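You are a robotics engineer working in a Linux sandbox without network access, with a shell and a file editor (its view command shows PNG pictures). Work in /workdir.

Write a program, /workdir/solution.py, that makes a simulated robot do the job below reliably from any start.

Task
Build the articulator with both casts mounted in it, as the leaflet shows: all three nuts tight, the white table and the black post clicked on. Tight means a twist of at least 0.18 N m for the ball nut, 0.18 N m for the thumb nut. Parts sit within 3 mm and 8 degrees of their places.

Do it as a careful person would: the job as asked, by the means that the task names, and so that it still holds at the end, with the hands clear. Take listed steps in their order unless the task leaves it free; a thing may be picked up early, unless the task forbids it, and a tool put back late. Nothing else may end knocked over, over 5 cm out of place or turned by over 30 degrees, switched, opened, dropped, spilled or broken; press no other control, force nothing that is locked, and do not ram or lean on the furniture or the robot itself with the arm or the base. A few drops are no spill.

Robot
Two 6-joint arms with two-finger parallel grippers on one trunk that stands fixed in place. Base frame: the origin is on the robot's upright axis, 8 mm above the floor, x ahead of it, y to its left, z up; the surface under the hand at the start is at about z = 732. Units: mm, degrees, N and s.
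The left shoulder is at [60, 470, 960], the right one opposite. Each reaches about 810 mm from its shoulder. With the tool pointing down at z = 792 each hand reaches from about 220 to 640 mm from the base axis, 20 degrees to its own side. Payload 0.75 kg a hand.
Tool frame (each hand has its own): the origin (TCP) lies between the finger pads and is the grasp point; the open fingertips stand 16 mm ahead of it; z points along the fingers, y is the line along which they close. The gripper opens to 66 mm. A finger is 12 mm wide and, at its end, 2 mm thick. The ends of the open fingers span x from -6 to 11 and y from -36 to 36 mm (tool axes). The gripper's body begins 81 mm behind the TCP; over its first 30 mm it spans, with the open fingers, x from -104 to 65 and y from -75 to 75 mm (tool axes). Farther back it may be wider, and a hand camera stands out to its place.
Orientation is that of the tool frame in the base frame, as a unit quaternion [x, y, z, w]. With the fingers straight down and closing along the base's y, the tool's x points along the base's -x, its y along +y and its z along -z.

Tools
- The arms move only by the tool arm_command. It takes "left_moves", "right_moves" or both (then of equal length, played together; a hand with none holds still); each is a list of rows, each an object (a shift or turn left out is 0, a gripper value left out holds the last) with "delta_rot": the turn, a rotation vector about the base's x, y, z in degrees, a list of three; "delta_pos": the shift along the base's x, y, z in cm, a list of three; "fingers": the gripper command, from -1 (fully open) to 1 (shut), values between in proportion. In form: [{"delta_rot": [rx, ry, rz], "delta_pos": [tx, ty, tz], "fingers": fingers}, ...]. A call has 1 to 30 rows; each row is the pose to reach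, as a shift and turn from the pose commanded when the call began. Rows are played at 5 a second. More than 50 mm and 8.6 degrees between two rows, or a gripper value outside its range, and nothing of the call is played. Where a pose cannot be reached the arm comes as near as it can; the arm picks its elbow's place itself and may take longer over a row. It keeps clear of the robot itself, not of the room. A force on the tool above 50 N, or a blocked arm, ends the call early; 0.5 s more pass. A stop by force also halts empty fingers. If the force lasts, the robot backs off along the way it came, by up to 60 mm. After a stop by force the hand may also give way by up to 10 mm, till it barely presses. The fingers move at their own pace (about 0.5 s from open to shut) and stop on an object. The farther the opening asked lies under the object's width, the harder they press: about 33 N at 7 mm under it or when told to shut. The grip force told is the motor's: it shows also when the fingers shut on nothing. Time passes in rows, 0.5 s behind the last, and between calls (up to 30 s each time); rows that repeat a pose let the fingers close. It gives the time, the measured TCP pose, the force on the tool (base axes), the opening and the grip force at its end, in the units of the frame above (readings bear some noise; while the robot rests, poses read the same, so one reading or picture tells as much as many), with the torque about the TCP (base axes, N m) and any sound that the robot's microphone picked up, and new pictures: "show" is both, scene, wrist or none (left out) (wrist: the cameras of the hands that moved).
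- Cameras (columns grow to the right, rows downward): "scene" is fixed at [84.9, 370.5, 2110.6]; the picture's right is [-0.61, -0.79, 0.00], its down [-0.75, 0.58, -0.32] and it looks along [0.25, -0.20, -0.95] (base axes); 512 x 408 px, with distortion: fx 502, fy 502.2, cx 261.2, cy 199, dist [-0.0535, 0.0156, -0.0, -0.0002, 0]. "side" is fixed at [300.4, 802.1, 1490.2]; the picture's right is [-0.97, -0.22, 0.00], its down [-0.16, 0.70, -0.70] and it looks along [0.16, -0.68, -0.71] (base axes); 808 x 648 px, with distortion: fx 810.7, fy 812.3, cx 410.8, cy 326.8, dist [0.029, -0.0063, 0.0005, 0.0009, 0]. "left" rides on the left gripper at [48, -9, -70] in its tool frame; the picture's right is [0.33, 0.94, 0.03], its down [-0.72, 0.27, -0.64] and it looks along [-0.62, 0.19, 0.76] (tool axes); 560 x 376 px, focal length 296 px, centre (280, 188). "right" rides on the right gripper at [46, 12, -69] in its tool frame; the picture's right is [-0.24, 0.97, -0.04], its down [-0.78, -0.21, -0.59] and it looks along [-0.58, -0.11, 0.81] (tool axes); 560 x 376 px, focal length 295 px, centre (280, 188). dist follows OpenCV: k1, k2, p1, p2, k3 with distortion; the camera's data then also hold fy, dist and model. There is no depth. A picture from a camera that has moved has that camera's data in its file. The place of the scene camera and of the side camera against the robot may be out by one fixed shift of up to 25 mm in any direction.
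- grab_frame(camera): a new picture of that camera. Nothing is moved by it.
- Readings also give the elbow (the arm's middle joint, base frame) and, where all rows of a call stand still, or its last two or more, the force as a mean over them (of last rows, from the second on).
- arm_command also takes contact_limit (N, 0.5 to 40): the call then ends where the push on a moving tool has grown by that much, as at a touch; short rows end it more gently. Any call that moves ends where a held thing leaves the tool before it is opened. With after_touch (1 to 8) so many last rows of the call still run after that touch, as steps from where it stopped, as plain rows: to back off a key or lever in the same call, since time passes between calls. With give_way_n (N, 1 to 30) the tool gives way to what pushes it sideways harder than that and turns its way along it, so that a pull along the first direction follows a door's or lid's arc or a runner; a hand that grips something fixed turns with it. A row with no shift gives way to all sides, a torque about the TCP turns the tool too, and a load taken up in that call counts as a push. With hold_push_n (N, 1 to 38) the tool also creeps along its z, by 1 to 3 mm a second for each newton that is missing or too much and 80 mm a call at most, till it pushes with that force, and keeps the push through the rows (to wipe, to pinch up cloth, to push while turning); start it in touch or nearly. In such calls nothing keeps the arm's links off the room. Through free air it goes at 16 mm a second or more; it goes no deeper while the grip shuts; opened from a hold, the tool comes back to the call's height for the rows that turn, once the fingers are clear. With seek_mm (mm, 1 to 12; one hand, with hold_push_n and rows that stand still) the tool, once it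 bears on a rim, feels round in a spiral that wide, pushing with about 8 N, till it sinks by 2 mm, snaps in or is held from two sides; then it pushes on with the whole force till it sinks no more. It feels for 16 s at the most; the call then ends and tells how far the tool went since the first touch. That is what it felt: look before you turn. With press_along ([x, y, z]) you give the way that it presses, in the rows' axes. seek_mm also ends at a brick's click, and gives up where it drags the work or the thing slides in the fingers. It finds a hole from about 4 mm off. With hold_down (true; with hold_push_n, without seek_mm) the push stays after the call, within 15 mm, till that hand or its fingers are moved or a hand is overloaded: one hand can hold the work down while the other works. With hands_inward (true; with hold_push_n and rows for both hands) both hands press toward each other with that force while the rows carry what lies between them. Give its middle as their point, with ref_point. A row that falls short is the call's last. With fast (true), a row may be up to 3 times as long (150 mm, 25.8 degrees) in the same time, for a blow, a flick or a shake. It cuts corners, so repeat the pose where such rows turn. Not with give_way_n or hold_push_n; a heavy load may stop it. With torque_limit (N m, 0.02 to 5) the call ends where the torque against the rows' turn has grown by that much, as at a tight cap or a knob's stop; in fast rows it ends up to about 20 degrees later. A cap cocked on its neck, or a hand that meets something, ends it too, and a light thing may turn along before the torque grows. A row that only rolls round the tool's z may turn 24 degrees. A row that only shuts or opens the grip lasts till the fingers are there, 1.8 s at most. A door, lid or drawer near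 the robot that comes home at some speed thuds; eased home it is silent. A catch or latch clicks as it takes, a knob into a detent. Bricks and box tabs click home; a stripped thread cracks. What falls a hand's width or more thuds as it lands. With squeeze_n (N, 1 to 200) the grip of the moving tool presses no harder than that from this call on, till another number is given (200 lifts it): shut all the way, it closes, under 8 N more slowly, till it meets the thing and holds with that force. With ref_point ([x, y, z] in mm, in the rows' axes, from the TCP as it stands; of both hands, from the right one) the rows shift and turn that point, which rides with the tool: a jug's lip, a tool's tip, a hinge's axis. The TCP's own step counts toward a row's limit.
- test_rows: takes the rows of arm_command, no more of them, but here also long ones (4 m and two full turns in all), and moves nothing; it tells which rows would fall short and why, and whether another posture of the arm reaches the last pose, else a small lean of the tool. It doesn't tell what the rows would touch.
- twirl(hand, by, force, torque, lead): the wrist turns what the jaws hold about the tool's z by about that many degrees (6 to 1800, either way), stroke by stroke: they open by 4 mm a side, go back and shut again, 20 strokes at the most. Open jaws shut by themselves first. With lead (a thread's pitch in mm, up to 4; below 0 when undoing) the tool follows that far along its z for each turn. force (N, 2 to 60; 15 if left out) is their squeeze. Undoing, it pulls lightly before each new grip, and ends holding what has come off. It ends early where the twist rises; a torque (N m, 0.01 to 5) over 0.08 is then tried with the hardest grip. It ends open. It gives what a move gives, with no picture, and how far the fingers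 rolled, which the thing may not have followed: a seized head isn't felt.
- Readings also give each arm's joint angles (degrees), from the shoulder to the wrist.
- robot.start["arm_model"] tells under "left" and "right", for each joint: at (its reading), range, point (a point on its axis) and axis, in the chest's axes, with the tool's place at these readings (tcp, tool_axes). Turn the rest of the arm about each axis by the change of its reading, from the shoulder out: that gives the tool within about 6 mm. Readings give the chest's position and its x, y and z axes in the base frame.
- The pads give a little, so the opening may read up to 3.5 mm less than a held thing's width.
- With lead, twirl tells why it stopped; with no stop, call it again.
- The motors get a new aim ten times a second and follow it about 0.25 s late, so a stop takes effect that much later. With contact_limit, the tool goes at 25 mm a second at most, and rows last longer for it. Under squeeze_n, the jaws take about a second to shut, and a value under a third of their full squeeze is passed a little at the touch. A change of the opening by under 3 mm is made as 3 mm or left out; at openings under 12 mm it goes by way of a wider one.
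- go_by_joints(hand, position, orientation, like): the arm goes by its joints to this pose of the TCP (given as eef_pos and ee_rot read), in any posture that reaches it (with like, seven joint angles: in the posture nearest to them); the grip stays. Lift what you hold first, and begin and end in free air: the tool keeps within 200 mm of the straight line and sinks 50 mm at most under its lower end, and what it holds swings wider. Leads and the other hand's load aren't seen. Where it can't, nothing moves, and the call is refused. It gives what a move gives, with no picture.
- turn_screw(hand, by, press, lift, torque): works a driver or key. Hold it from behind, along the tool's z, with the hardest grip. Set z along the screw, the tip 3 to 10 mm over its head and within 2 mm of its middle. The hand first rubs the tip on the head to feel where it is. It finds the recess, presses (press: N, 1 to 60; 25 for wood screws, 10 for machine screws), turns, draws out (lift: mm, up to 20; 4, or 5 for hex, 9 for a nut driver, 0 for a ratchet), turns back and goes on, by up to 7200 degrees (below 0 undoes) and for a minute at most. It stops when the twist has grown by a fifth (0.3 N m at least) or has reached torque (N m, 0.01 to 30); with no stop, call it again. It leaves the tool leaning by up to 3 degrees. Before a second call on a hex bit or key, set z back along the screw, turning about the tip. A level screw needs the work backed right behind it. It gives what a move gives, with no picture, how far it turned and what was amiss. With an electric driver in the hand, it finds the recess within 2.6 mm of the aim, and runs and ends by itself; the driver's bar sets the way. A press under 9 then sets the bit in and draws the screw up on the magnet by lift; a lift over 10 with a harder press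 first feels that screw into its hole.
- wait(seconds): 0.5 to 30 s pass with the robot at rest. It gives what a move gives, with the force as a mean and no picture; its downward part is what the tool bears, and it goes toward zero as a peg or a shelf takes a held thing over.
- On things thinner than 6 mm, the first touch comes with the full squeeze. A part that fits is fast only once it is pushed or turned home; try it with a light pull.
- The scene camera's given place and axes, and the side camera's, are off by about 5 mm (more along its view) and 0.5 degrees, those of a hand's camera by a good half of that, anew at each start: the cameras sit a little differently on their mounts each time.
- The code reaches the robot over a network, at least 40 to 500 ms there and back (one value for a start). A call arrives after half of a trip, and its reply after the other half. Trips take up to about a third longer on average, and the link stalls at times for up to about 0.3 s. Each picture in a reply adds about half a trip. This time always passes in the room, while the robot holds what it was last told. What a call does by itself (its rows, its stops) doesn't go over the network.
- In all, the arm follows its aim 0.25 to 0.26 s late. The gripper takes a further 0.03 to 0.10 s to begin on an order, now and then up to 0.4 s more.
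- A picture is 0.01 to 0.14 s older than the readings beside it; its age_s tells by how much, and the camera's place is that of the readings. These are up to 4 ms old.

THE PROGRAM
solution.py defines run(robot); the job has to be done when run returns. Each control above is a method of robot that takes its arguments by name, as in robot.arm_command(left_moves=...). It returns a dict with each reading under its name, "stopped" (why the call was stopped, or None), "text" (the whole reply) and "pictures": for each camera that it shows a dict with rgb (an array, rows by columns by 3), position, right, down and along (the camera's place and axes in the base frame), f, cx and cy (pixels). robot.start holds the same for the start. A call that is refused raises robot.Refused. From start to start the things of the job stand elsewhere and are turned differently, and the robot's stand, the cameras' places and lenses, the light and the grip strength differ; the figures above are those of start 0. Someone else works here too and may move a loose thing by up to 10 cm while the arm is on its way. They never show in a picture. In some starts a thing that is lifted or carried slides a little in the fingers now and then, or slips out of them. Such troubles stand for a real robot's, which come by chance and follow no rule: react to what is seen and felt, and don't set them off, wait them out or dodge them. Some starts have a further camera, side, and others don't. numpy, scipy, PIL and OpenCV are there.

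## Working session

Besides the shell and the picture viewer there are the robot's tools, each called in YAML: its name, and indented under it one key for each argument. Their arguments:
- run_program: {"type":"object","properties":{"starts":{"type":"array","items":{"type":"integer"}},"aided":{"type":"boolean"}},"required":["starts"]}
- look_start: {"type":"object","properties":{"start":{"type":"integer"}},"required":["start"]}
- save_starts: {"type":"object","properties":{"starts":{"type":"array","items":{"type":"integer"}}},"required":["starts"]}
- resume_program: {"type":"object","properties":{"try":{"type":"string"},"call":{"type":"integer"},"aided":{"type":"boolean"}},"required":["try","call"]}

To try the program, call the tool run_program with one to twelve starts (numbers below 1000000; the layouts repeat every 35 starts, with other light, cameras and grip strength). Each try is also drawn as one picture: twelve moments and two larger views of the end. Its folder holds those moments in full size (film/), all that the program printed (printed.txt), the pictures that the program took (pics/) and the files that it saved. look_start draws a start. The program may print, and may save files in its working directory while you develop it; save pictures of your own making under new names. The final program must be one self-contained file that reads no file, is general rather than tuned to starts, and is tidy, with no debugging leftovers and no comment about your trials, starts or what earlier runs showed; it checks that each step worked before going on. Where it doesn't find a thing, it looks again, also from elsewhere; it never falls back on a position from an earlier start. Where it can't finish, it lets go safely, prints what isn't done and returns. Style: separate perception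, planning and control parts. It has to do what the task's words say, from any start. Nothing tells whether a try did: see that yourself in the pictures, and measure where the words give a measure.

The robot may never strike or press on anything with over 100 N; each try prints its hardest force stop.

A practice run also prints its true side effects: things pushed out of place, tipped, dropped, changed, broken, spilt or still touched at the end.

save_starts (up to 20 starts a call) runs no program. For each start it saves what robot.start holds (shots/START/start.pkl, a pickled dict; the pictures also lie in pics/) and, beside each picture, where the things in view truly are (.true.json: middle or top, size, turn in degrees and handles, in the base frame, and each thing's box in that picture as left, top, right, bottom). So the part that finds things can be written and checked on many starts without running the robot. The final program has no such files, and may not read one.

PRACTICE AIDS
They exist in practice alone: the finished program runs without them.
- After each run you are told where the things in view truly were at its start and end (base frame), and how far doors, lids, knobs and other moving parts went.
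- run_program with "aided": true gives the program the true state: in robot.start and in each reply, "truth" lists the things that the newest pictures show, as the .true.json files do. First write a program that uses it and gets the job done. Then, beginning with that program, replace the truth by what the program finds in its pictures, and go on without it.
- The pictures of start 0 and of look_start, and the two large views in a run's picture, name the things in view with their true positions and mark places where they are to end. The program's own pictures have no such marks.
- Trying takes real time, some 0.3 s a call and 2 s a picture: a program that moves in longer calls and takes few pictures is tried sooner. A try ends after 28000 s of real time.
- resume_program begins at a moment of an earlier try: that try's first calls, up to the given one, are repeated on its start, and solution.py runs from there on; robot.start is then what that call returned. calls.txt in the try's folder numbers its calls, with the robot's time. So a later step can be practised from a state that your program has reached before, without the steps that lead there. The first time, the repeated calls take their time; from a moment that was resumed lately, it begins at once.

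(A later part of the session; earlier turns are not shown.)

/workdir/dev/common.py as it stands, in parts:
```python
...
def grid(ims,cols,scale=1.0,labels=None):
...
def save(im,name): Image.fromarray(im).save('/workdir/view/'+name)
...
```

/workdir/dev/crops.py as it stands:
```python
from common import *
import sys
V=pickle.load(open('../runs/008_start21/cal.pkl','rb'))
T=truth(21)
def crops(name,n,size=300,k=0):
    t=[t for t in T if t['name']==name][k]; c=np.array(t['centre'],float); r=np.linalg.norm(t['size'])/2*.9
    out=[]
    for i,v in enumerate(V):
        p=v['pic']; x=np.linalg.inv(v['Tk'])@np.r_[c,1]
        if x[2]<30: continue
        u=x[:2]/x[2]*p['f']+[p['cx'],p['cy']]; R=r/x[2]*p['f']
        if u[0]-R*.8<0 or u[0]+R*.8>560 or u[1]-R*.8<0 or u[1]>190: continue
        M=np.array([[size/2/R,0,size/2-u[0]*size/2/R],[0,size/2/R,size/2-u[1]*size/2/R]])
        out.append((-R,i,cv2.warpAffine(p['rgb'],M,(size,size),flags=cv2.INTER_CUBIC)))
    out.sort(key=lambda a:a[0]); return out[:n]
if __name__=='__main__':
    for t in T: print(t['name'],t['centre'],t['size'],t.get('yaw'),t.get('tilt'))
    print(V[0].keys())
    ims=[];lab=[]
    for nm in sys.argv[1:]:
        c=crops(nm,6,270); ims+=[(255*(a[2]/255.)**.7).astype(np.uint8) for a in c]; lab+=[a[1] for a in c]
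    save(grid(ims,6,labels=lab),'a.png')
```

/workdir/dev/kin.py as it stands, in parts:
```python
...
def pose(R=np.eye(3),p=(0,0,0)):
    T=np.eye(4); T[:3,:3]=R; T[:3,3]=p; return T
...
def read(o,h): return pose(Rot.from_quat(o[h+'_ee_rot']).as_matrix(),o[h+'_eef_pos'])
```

View /workdir/view/a.png

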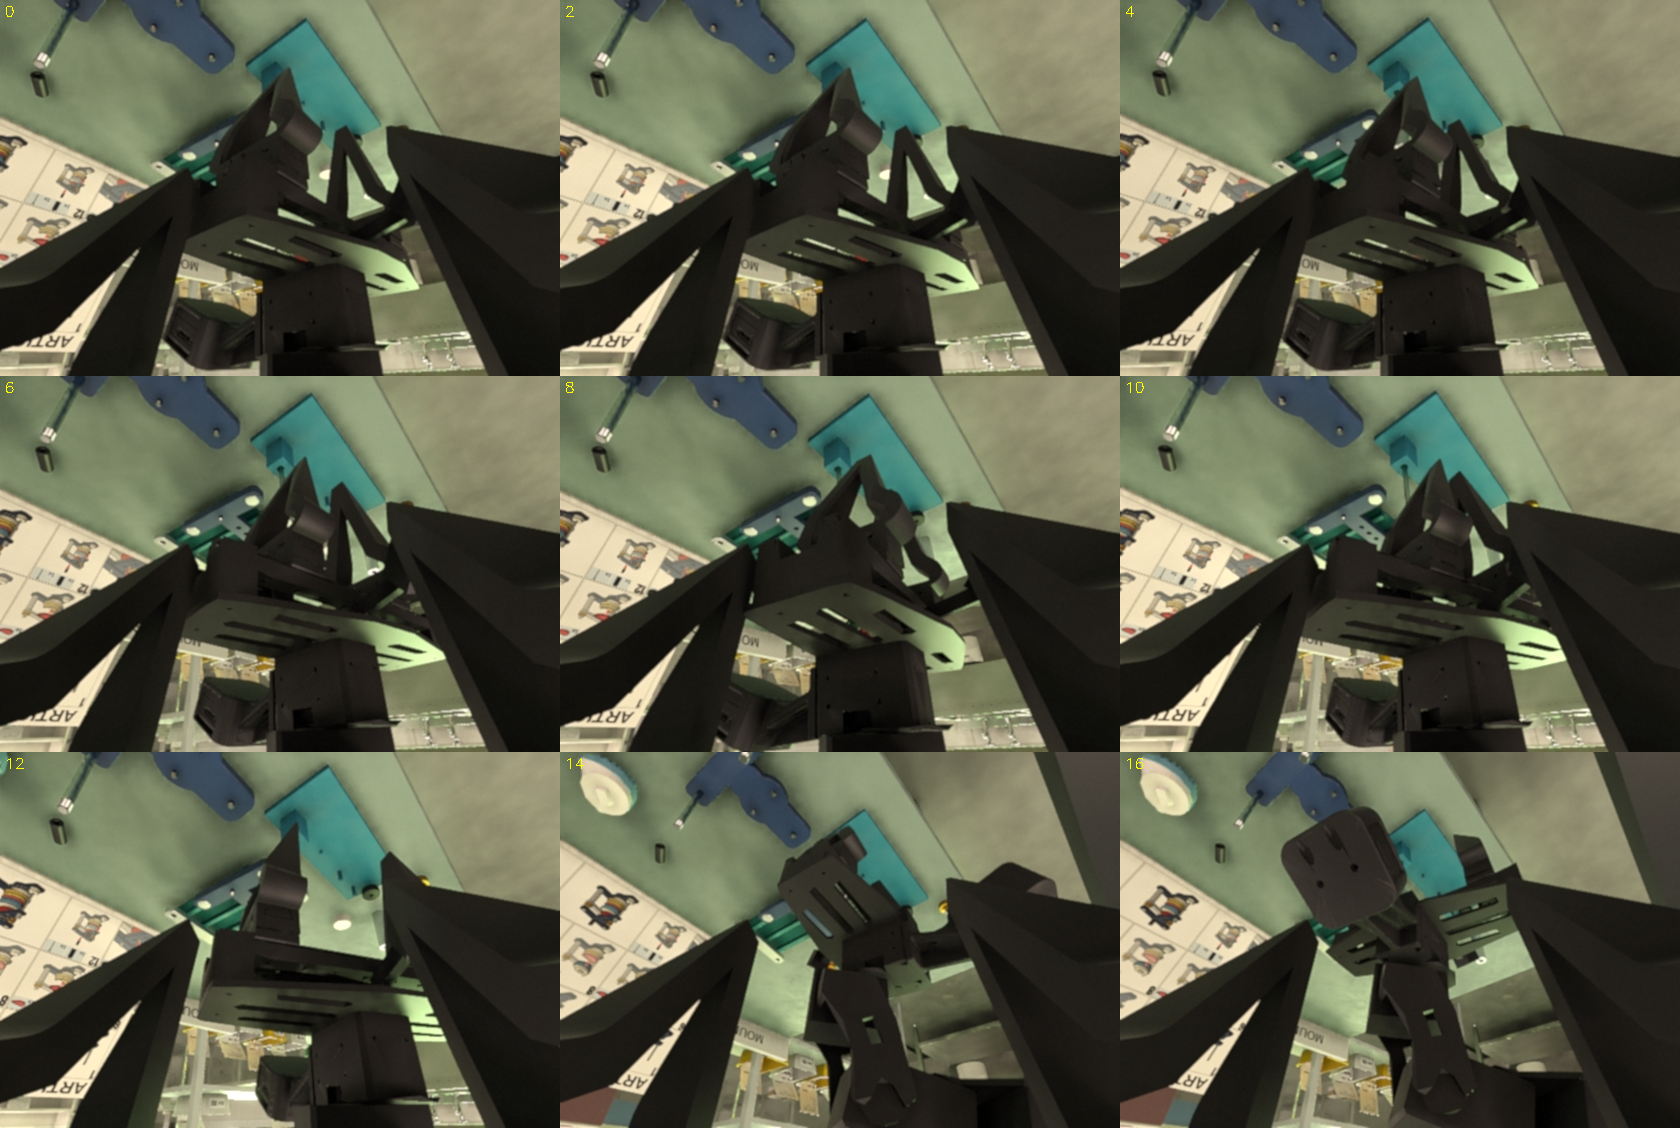

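```bash
cd /workdir/dev && sed -i "s/p=v\['pic'\]/p=v/; /for t in T: print/d; /print(V\[0\]/d" crops.py && rm ../view/a.png && python crops.py 'articulator frame' 'upper arm' 'cross bar' 'column'
```

```text
(no output)
```

View /workdir/view/a.png

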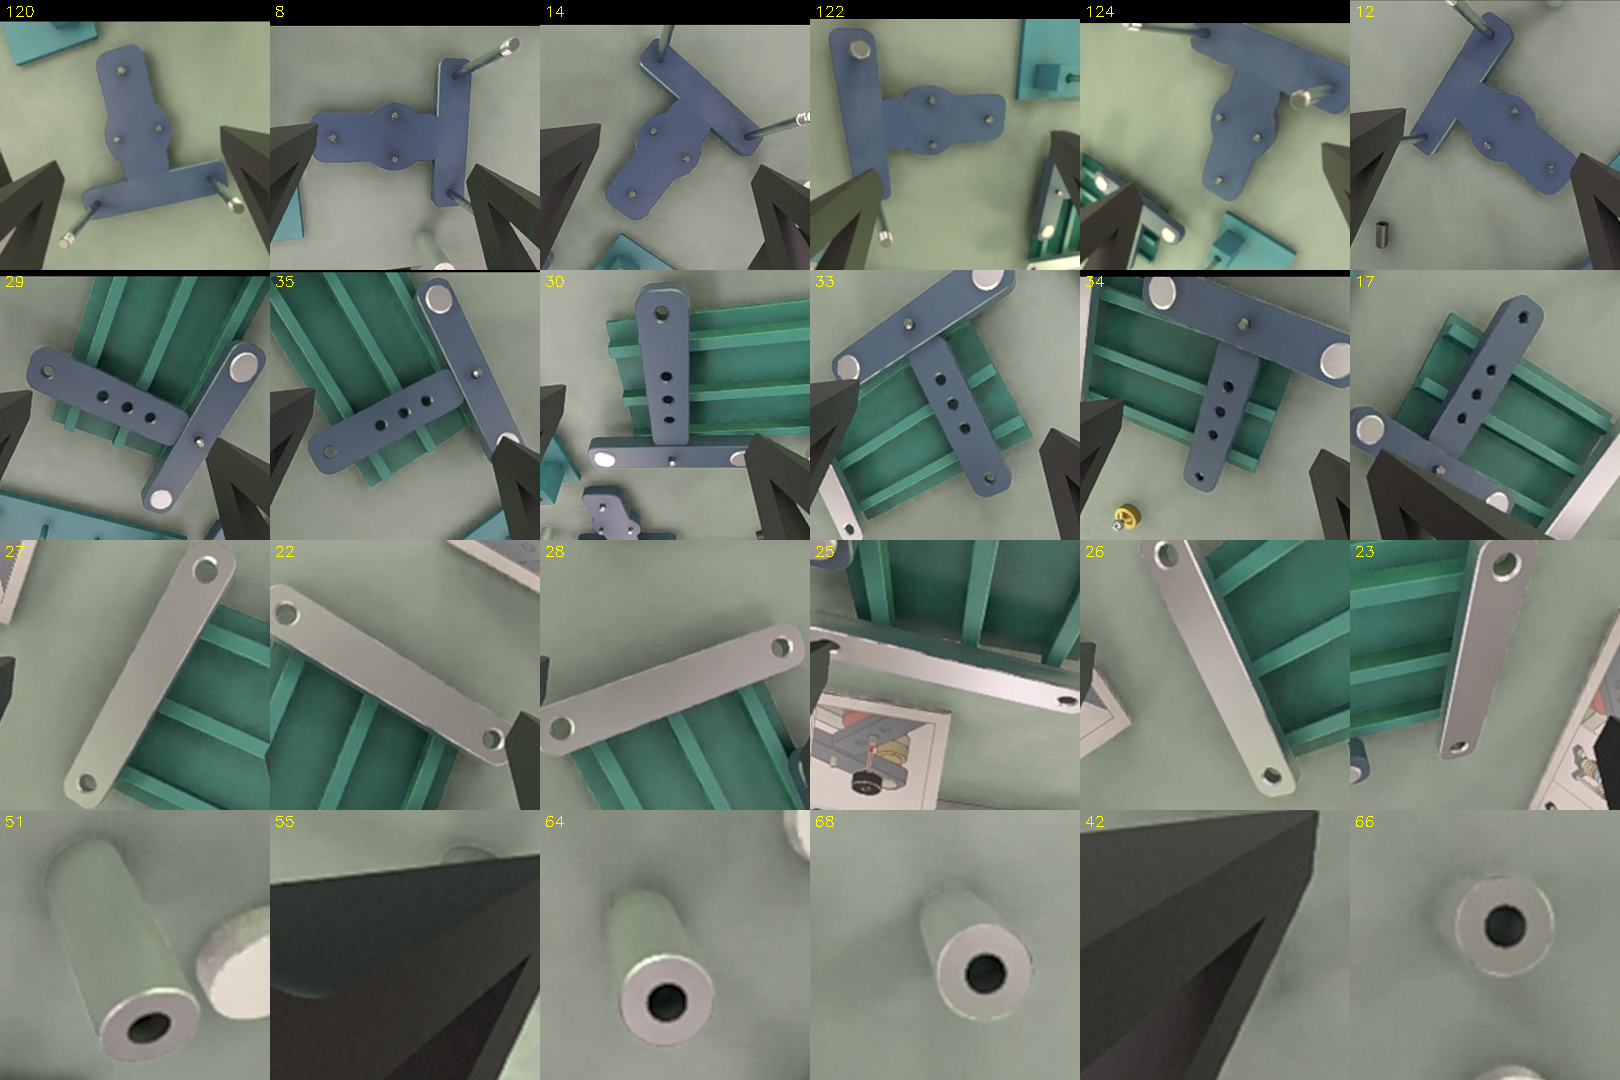

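```bash
cd /workdir/dev && sed -i "s/c=crops(nm,6,270)/c=crops(nm,4,200)/; s/grid(ims,6/grid(ims,8/; s/or u\[1\]>190/or u[1]>190 or abs(u[0]-280)>90/" crops.py && rm ../view/a.png && python crops.py 'black mounting plate' 'red mounting plate' 'yellow mounted cast' 'blue mounted cast' 'wax bite' 'ball nut' 'pin table' 'thumb nut' 'prop post' 'incisal pin'
```

```text
(no output)
```

View /workdir/view/a.png

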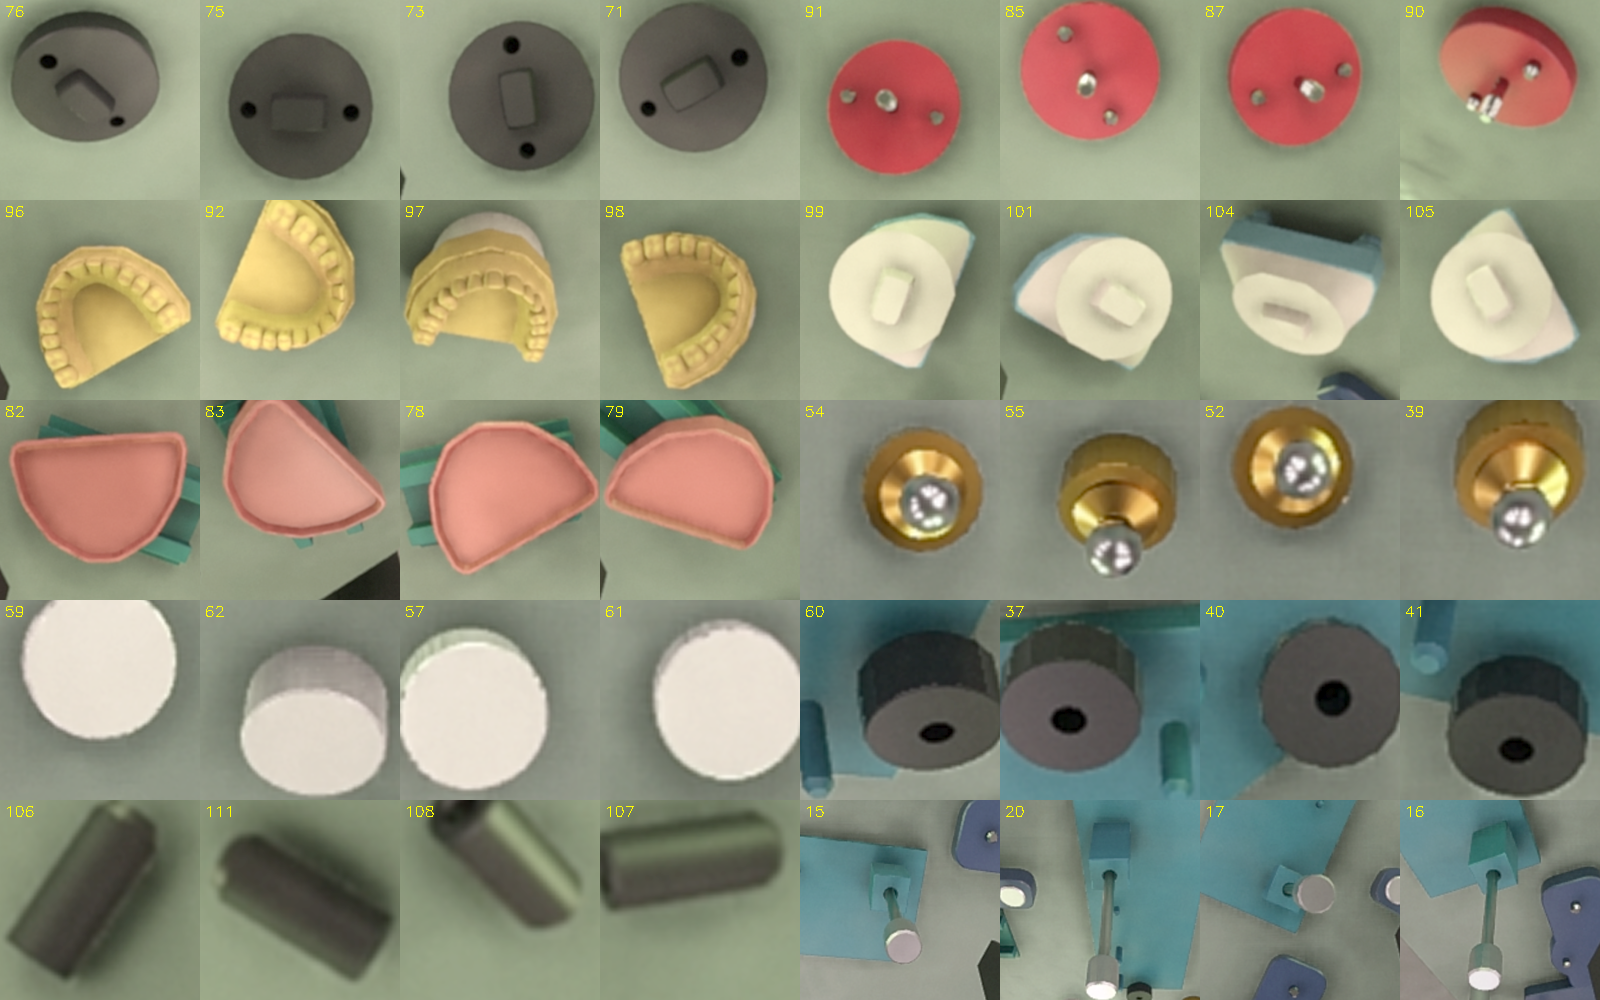

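```bash
cd /workdir/dev && python -c "
from common import *
from kin import *
L=pickle.load(open('/workdir/runs/008_start21/log.pkl','rb'))
print(type(L), L.keys() if isinstance(L,dict) else len(L))
F=L['fing']; print(len(F),type(F[0]))
ims=[]
for h in('left','right'):
  for k in (5,1,3):
    o=F[k]; p=o['pictures'][h]; ims.append((255*(p['rgb']/255.)**.5).astype(np.uint8))
    X=np.linalg.inv(read(o,h))@pose(np.array([p['right'],p['down'],p['along']]).T,p['position']); print(h,o[h+'_gripper_width'],X[:3,3],p['f'])
save(grid(ims,3),'a.png')
"
```

```text
<class 'dict'> dict_keys(['left', 'right'])Traceback (most recent call last):
  File "<string>", line 6, in <module>
    F=L['fing']; print(len(F),type(F[0]))
      ~^^^^^^^^
KeyError: 'fing'
```

View /workdir/view/a.png

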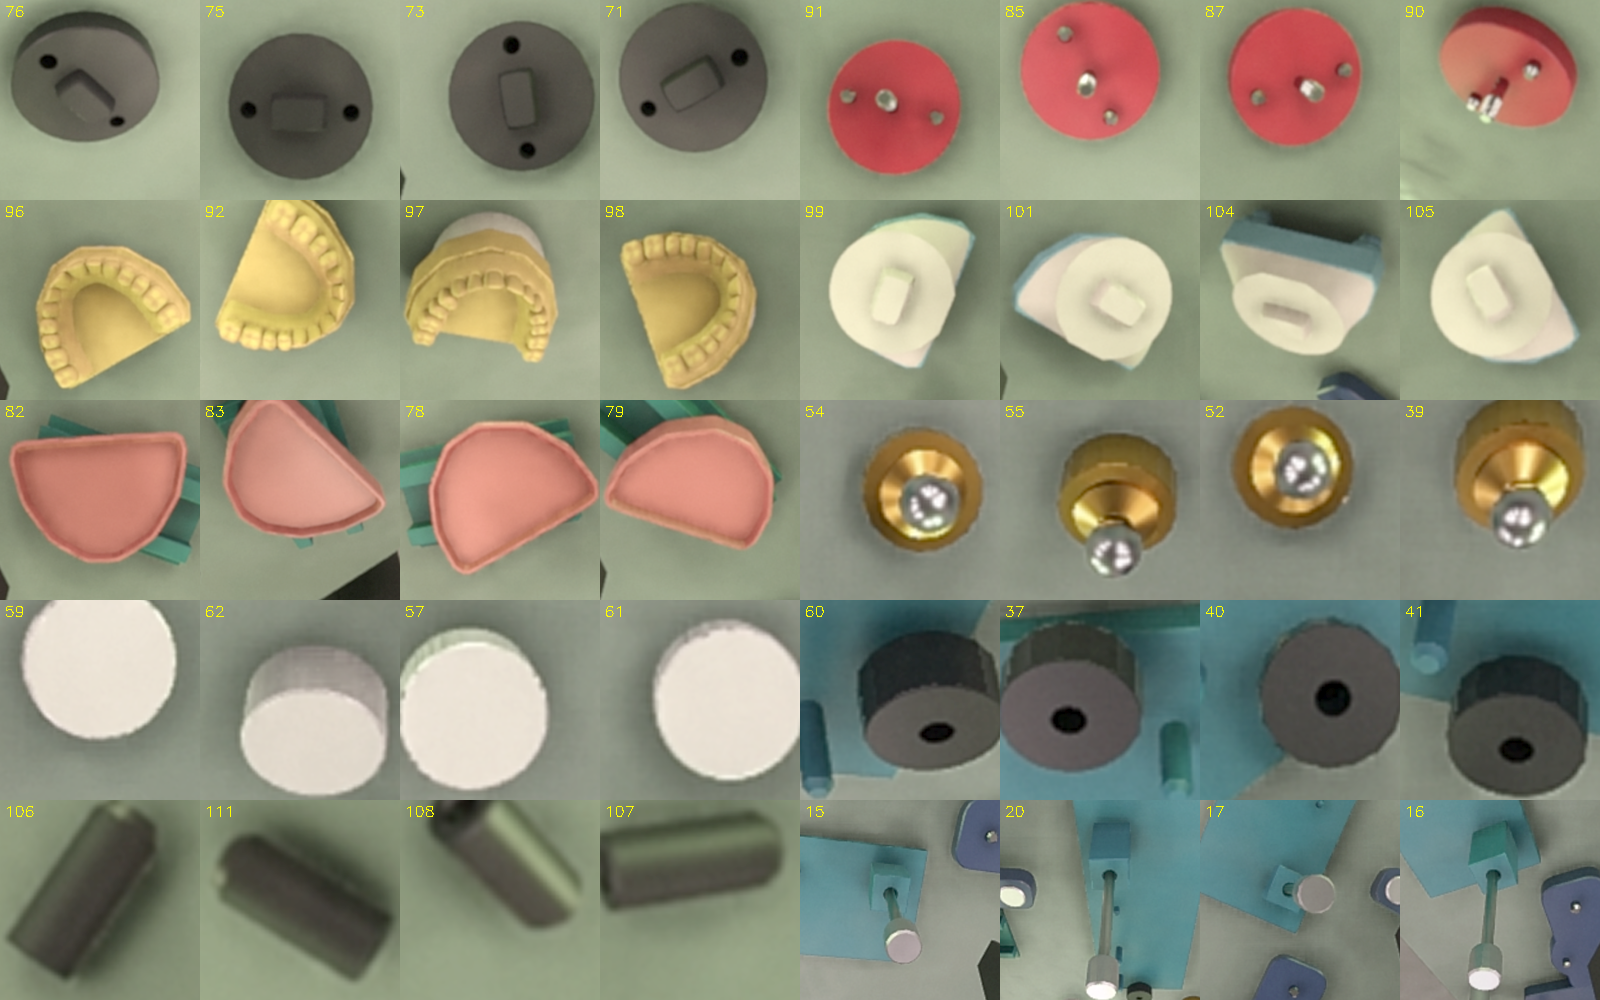

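```bash
cd /workdir/dev && rm -f ../view/a.png; python -c "
from common import *
from kin import *
L=pickle.load(open('/workdir/runs/008_start21/log.pkl','rb'))
for h in L:
    F=[e for e in L[h] if 'fing' in e]; print(h,len(F),F[0].keys(), type(F[0]['fing']), [type(x) for x in F[0]['fing']] if isinstance(F[0]['fing'],(tuple,list)) else F[0]['fing'].keys())
"
```

```text
left 6 dict_keys(['fing']) <class 'dict'> dict_keys(['stopped', 'text', 'time_s', 'left_eef_pos', 'left_ee_rot', 'left_ft_force', 'left_mean force', 'left_torque', 'left_gripper_width', 'left_grip_force', 'left_joint angles', 'left_elbow', 'right_eef_pos', 'right_ee_rot', 'right_ft_force', 'right_mean force', 'right_torque', 'right_gripper_width', 'right_grip_force', 'right_joint angles', 'right_elbow', "left joints allow a turn about the tool's z of", 'chest position', 'chest axes', 'truth', 'pictures'])
right 6 dict_keys(['fing']) <class 'dict'> dict_keys(['stopped', 'text', 'time_s', 'left_eef_pos', 'left_ee_rot', 'left_ft_force', 'left_mean force', 'left_torque', 'left_gripper_width', 'left_grip_force', 'left_joint angles', 'left_elbow', 'right_eef_pos', 'right_ee_rot', 'right_ft_force', 'right_mean force', 'right_torque', 'right_gripper_width', 'right_grip_force', 'right_joint angles', 'right_elbow', "right joints allow a turn about the tool's z of", 'chest position', 'chest axes', 'truth', 'pictures'])
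```

```bash
cd /workdir/dev && rm -f ../view/a.png; python -c "
from common import *
from kin import *
L=pickle.load(open('/workdir/runs/008_start21/log.pkl','rb'))
ims=[]
for h in('left','right'):
  F=[e['fing'] for e in L[h] if 'fing' in e]
  for k in (5,1,3):
    o=F[k]; p=o['pictures'][h]; ims.append((255*np.clip(p['rgb']/120.,0,1)**.6).astype(np.uint8))
    X=np.linalg.inv(read(o,h))@pose(np.array([p['right'],p['down'],p['along']]).T,p['position']); print(h,o[h+'_gripper_width'],X[:3,3],p['f'])
save(grid(ims,3),'a.png')
"
```

```text
left 65.7 [ 45.42 -18.34 -69.  ] 285.9
left 39.9 [ 45.49 -18.52 -68.98] 285.9
left 12.9 [ 45.43 -18.38 -69.04] 285.9
right 65.7 [ 51.11  16.6  -69.54] 299.3
right 39.9 [ 51.34  16.6  -69.4 ] 299.3
right 12.9 [ 51.2  16.6 -69.5] 299.3
```

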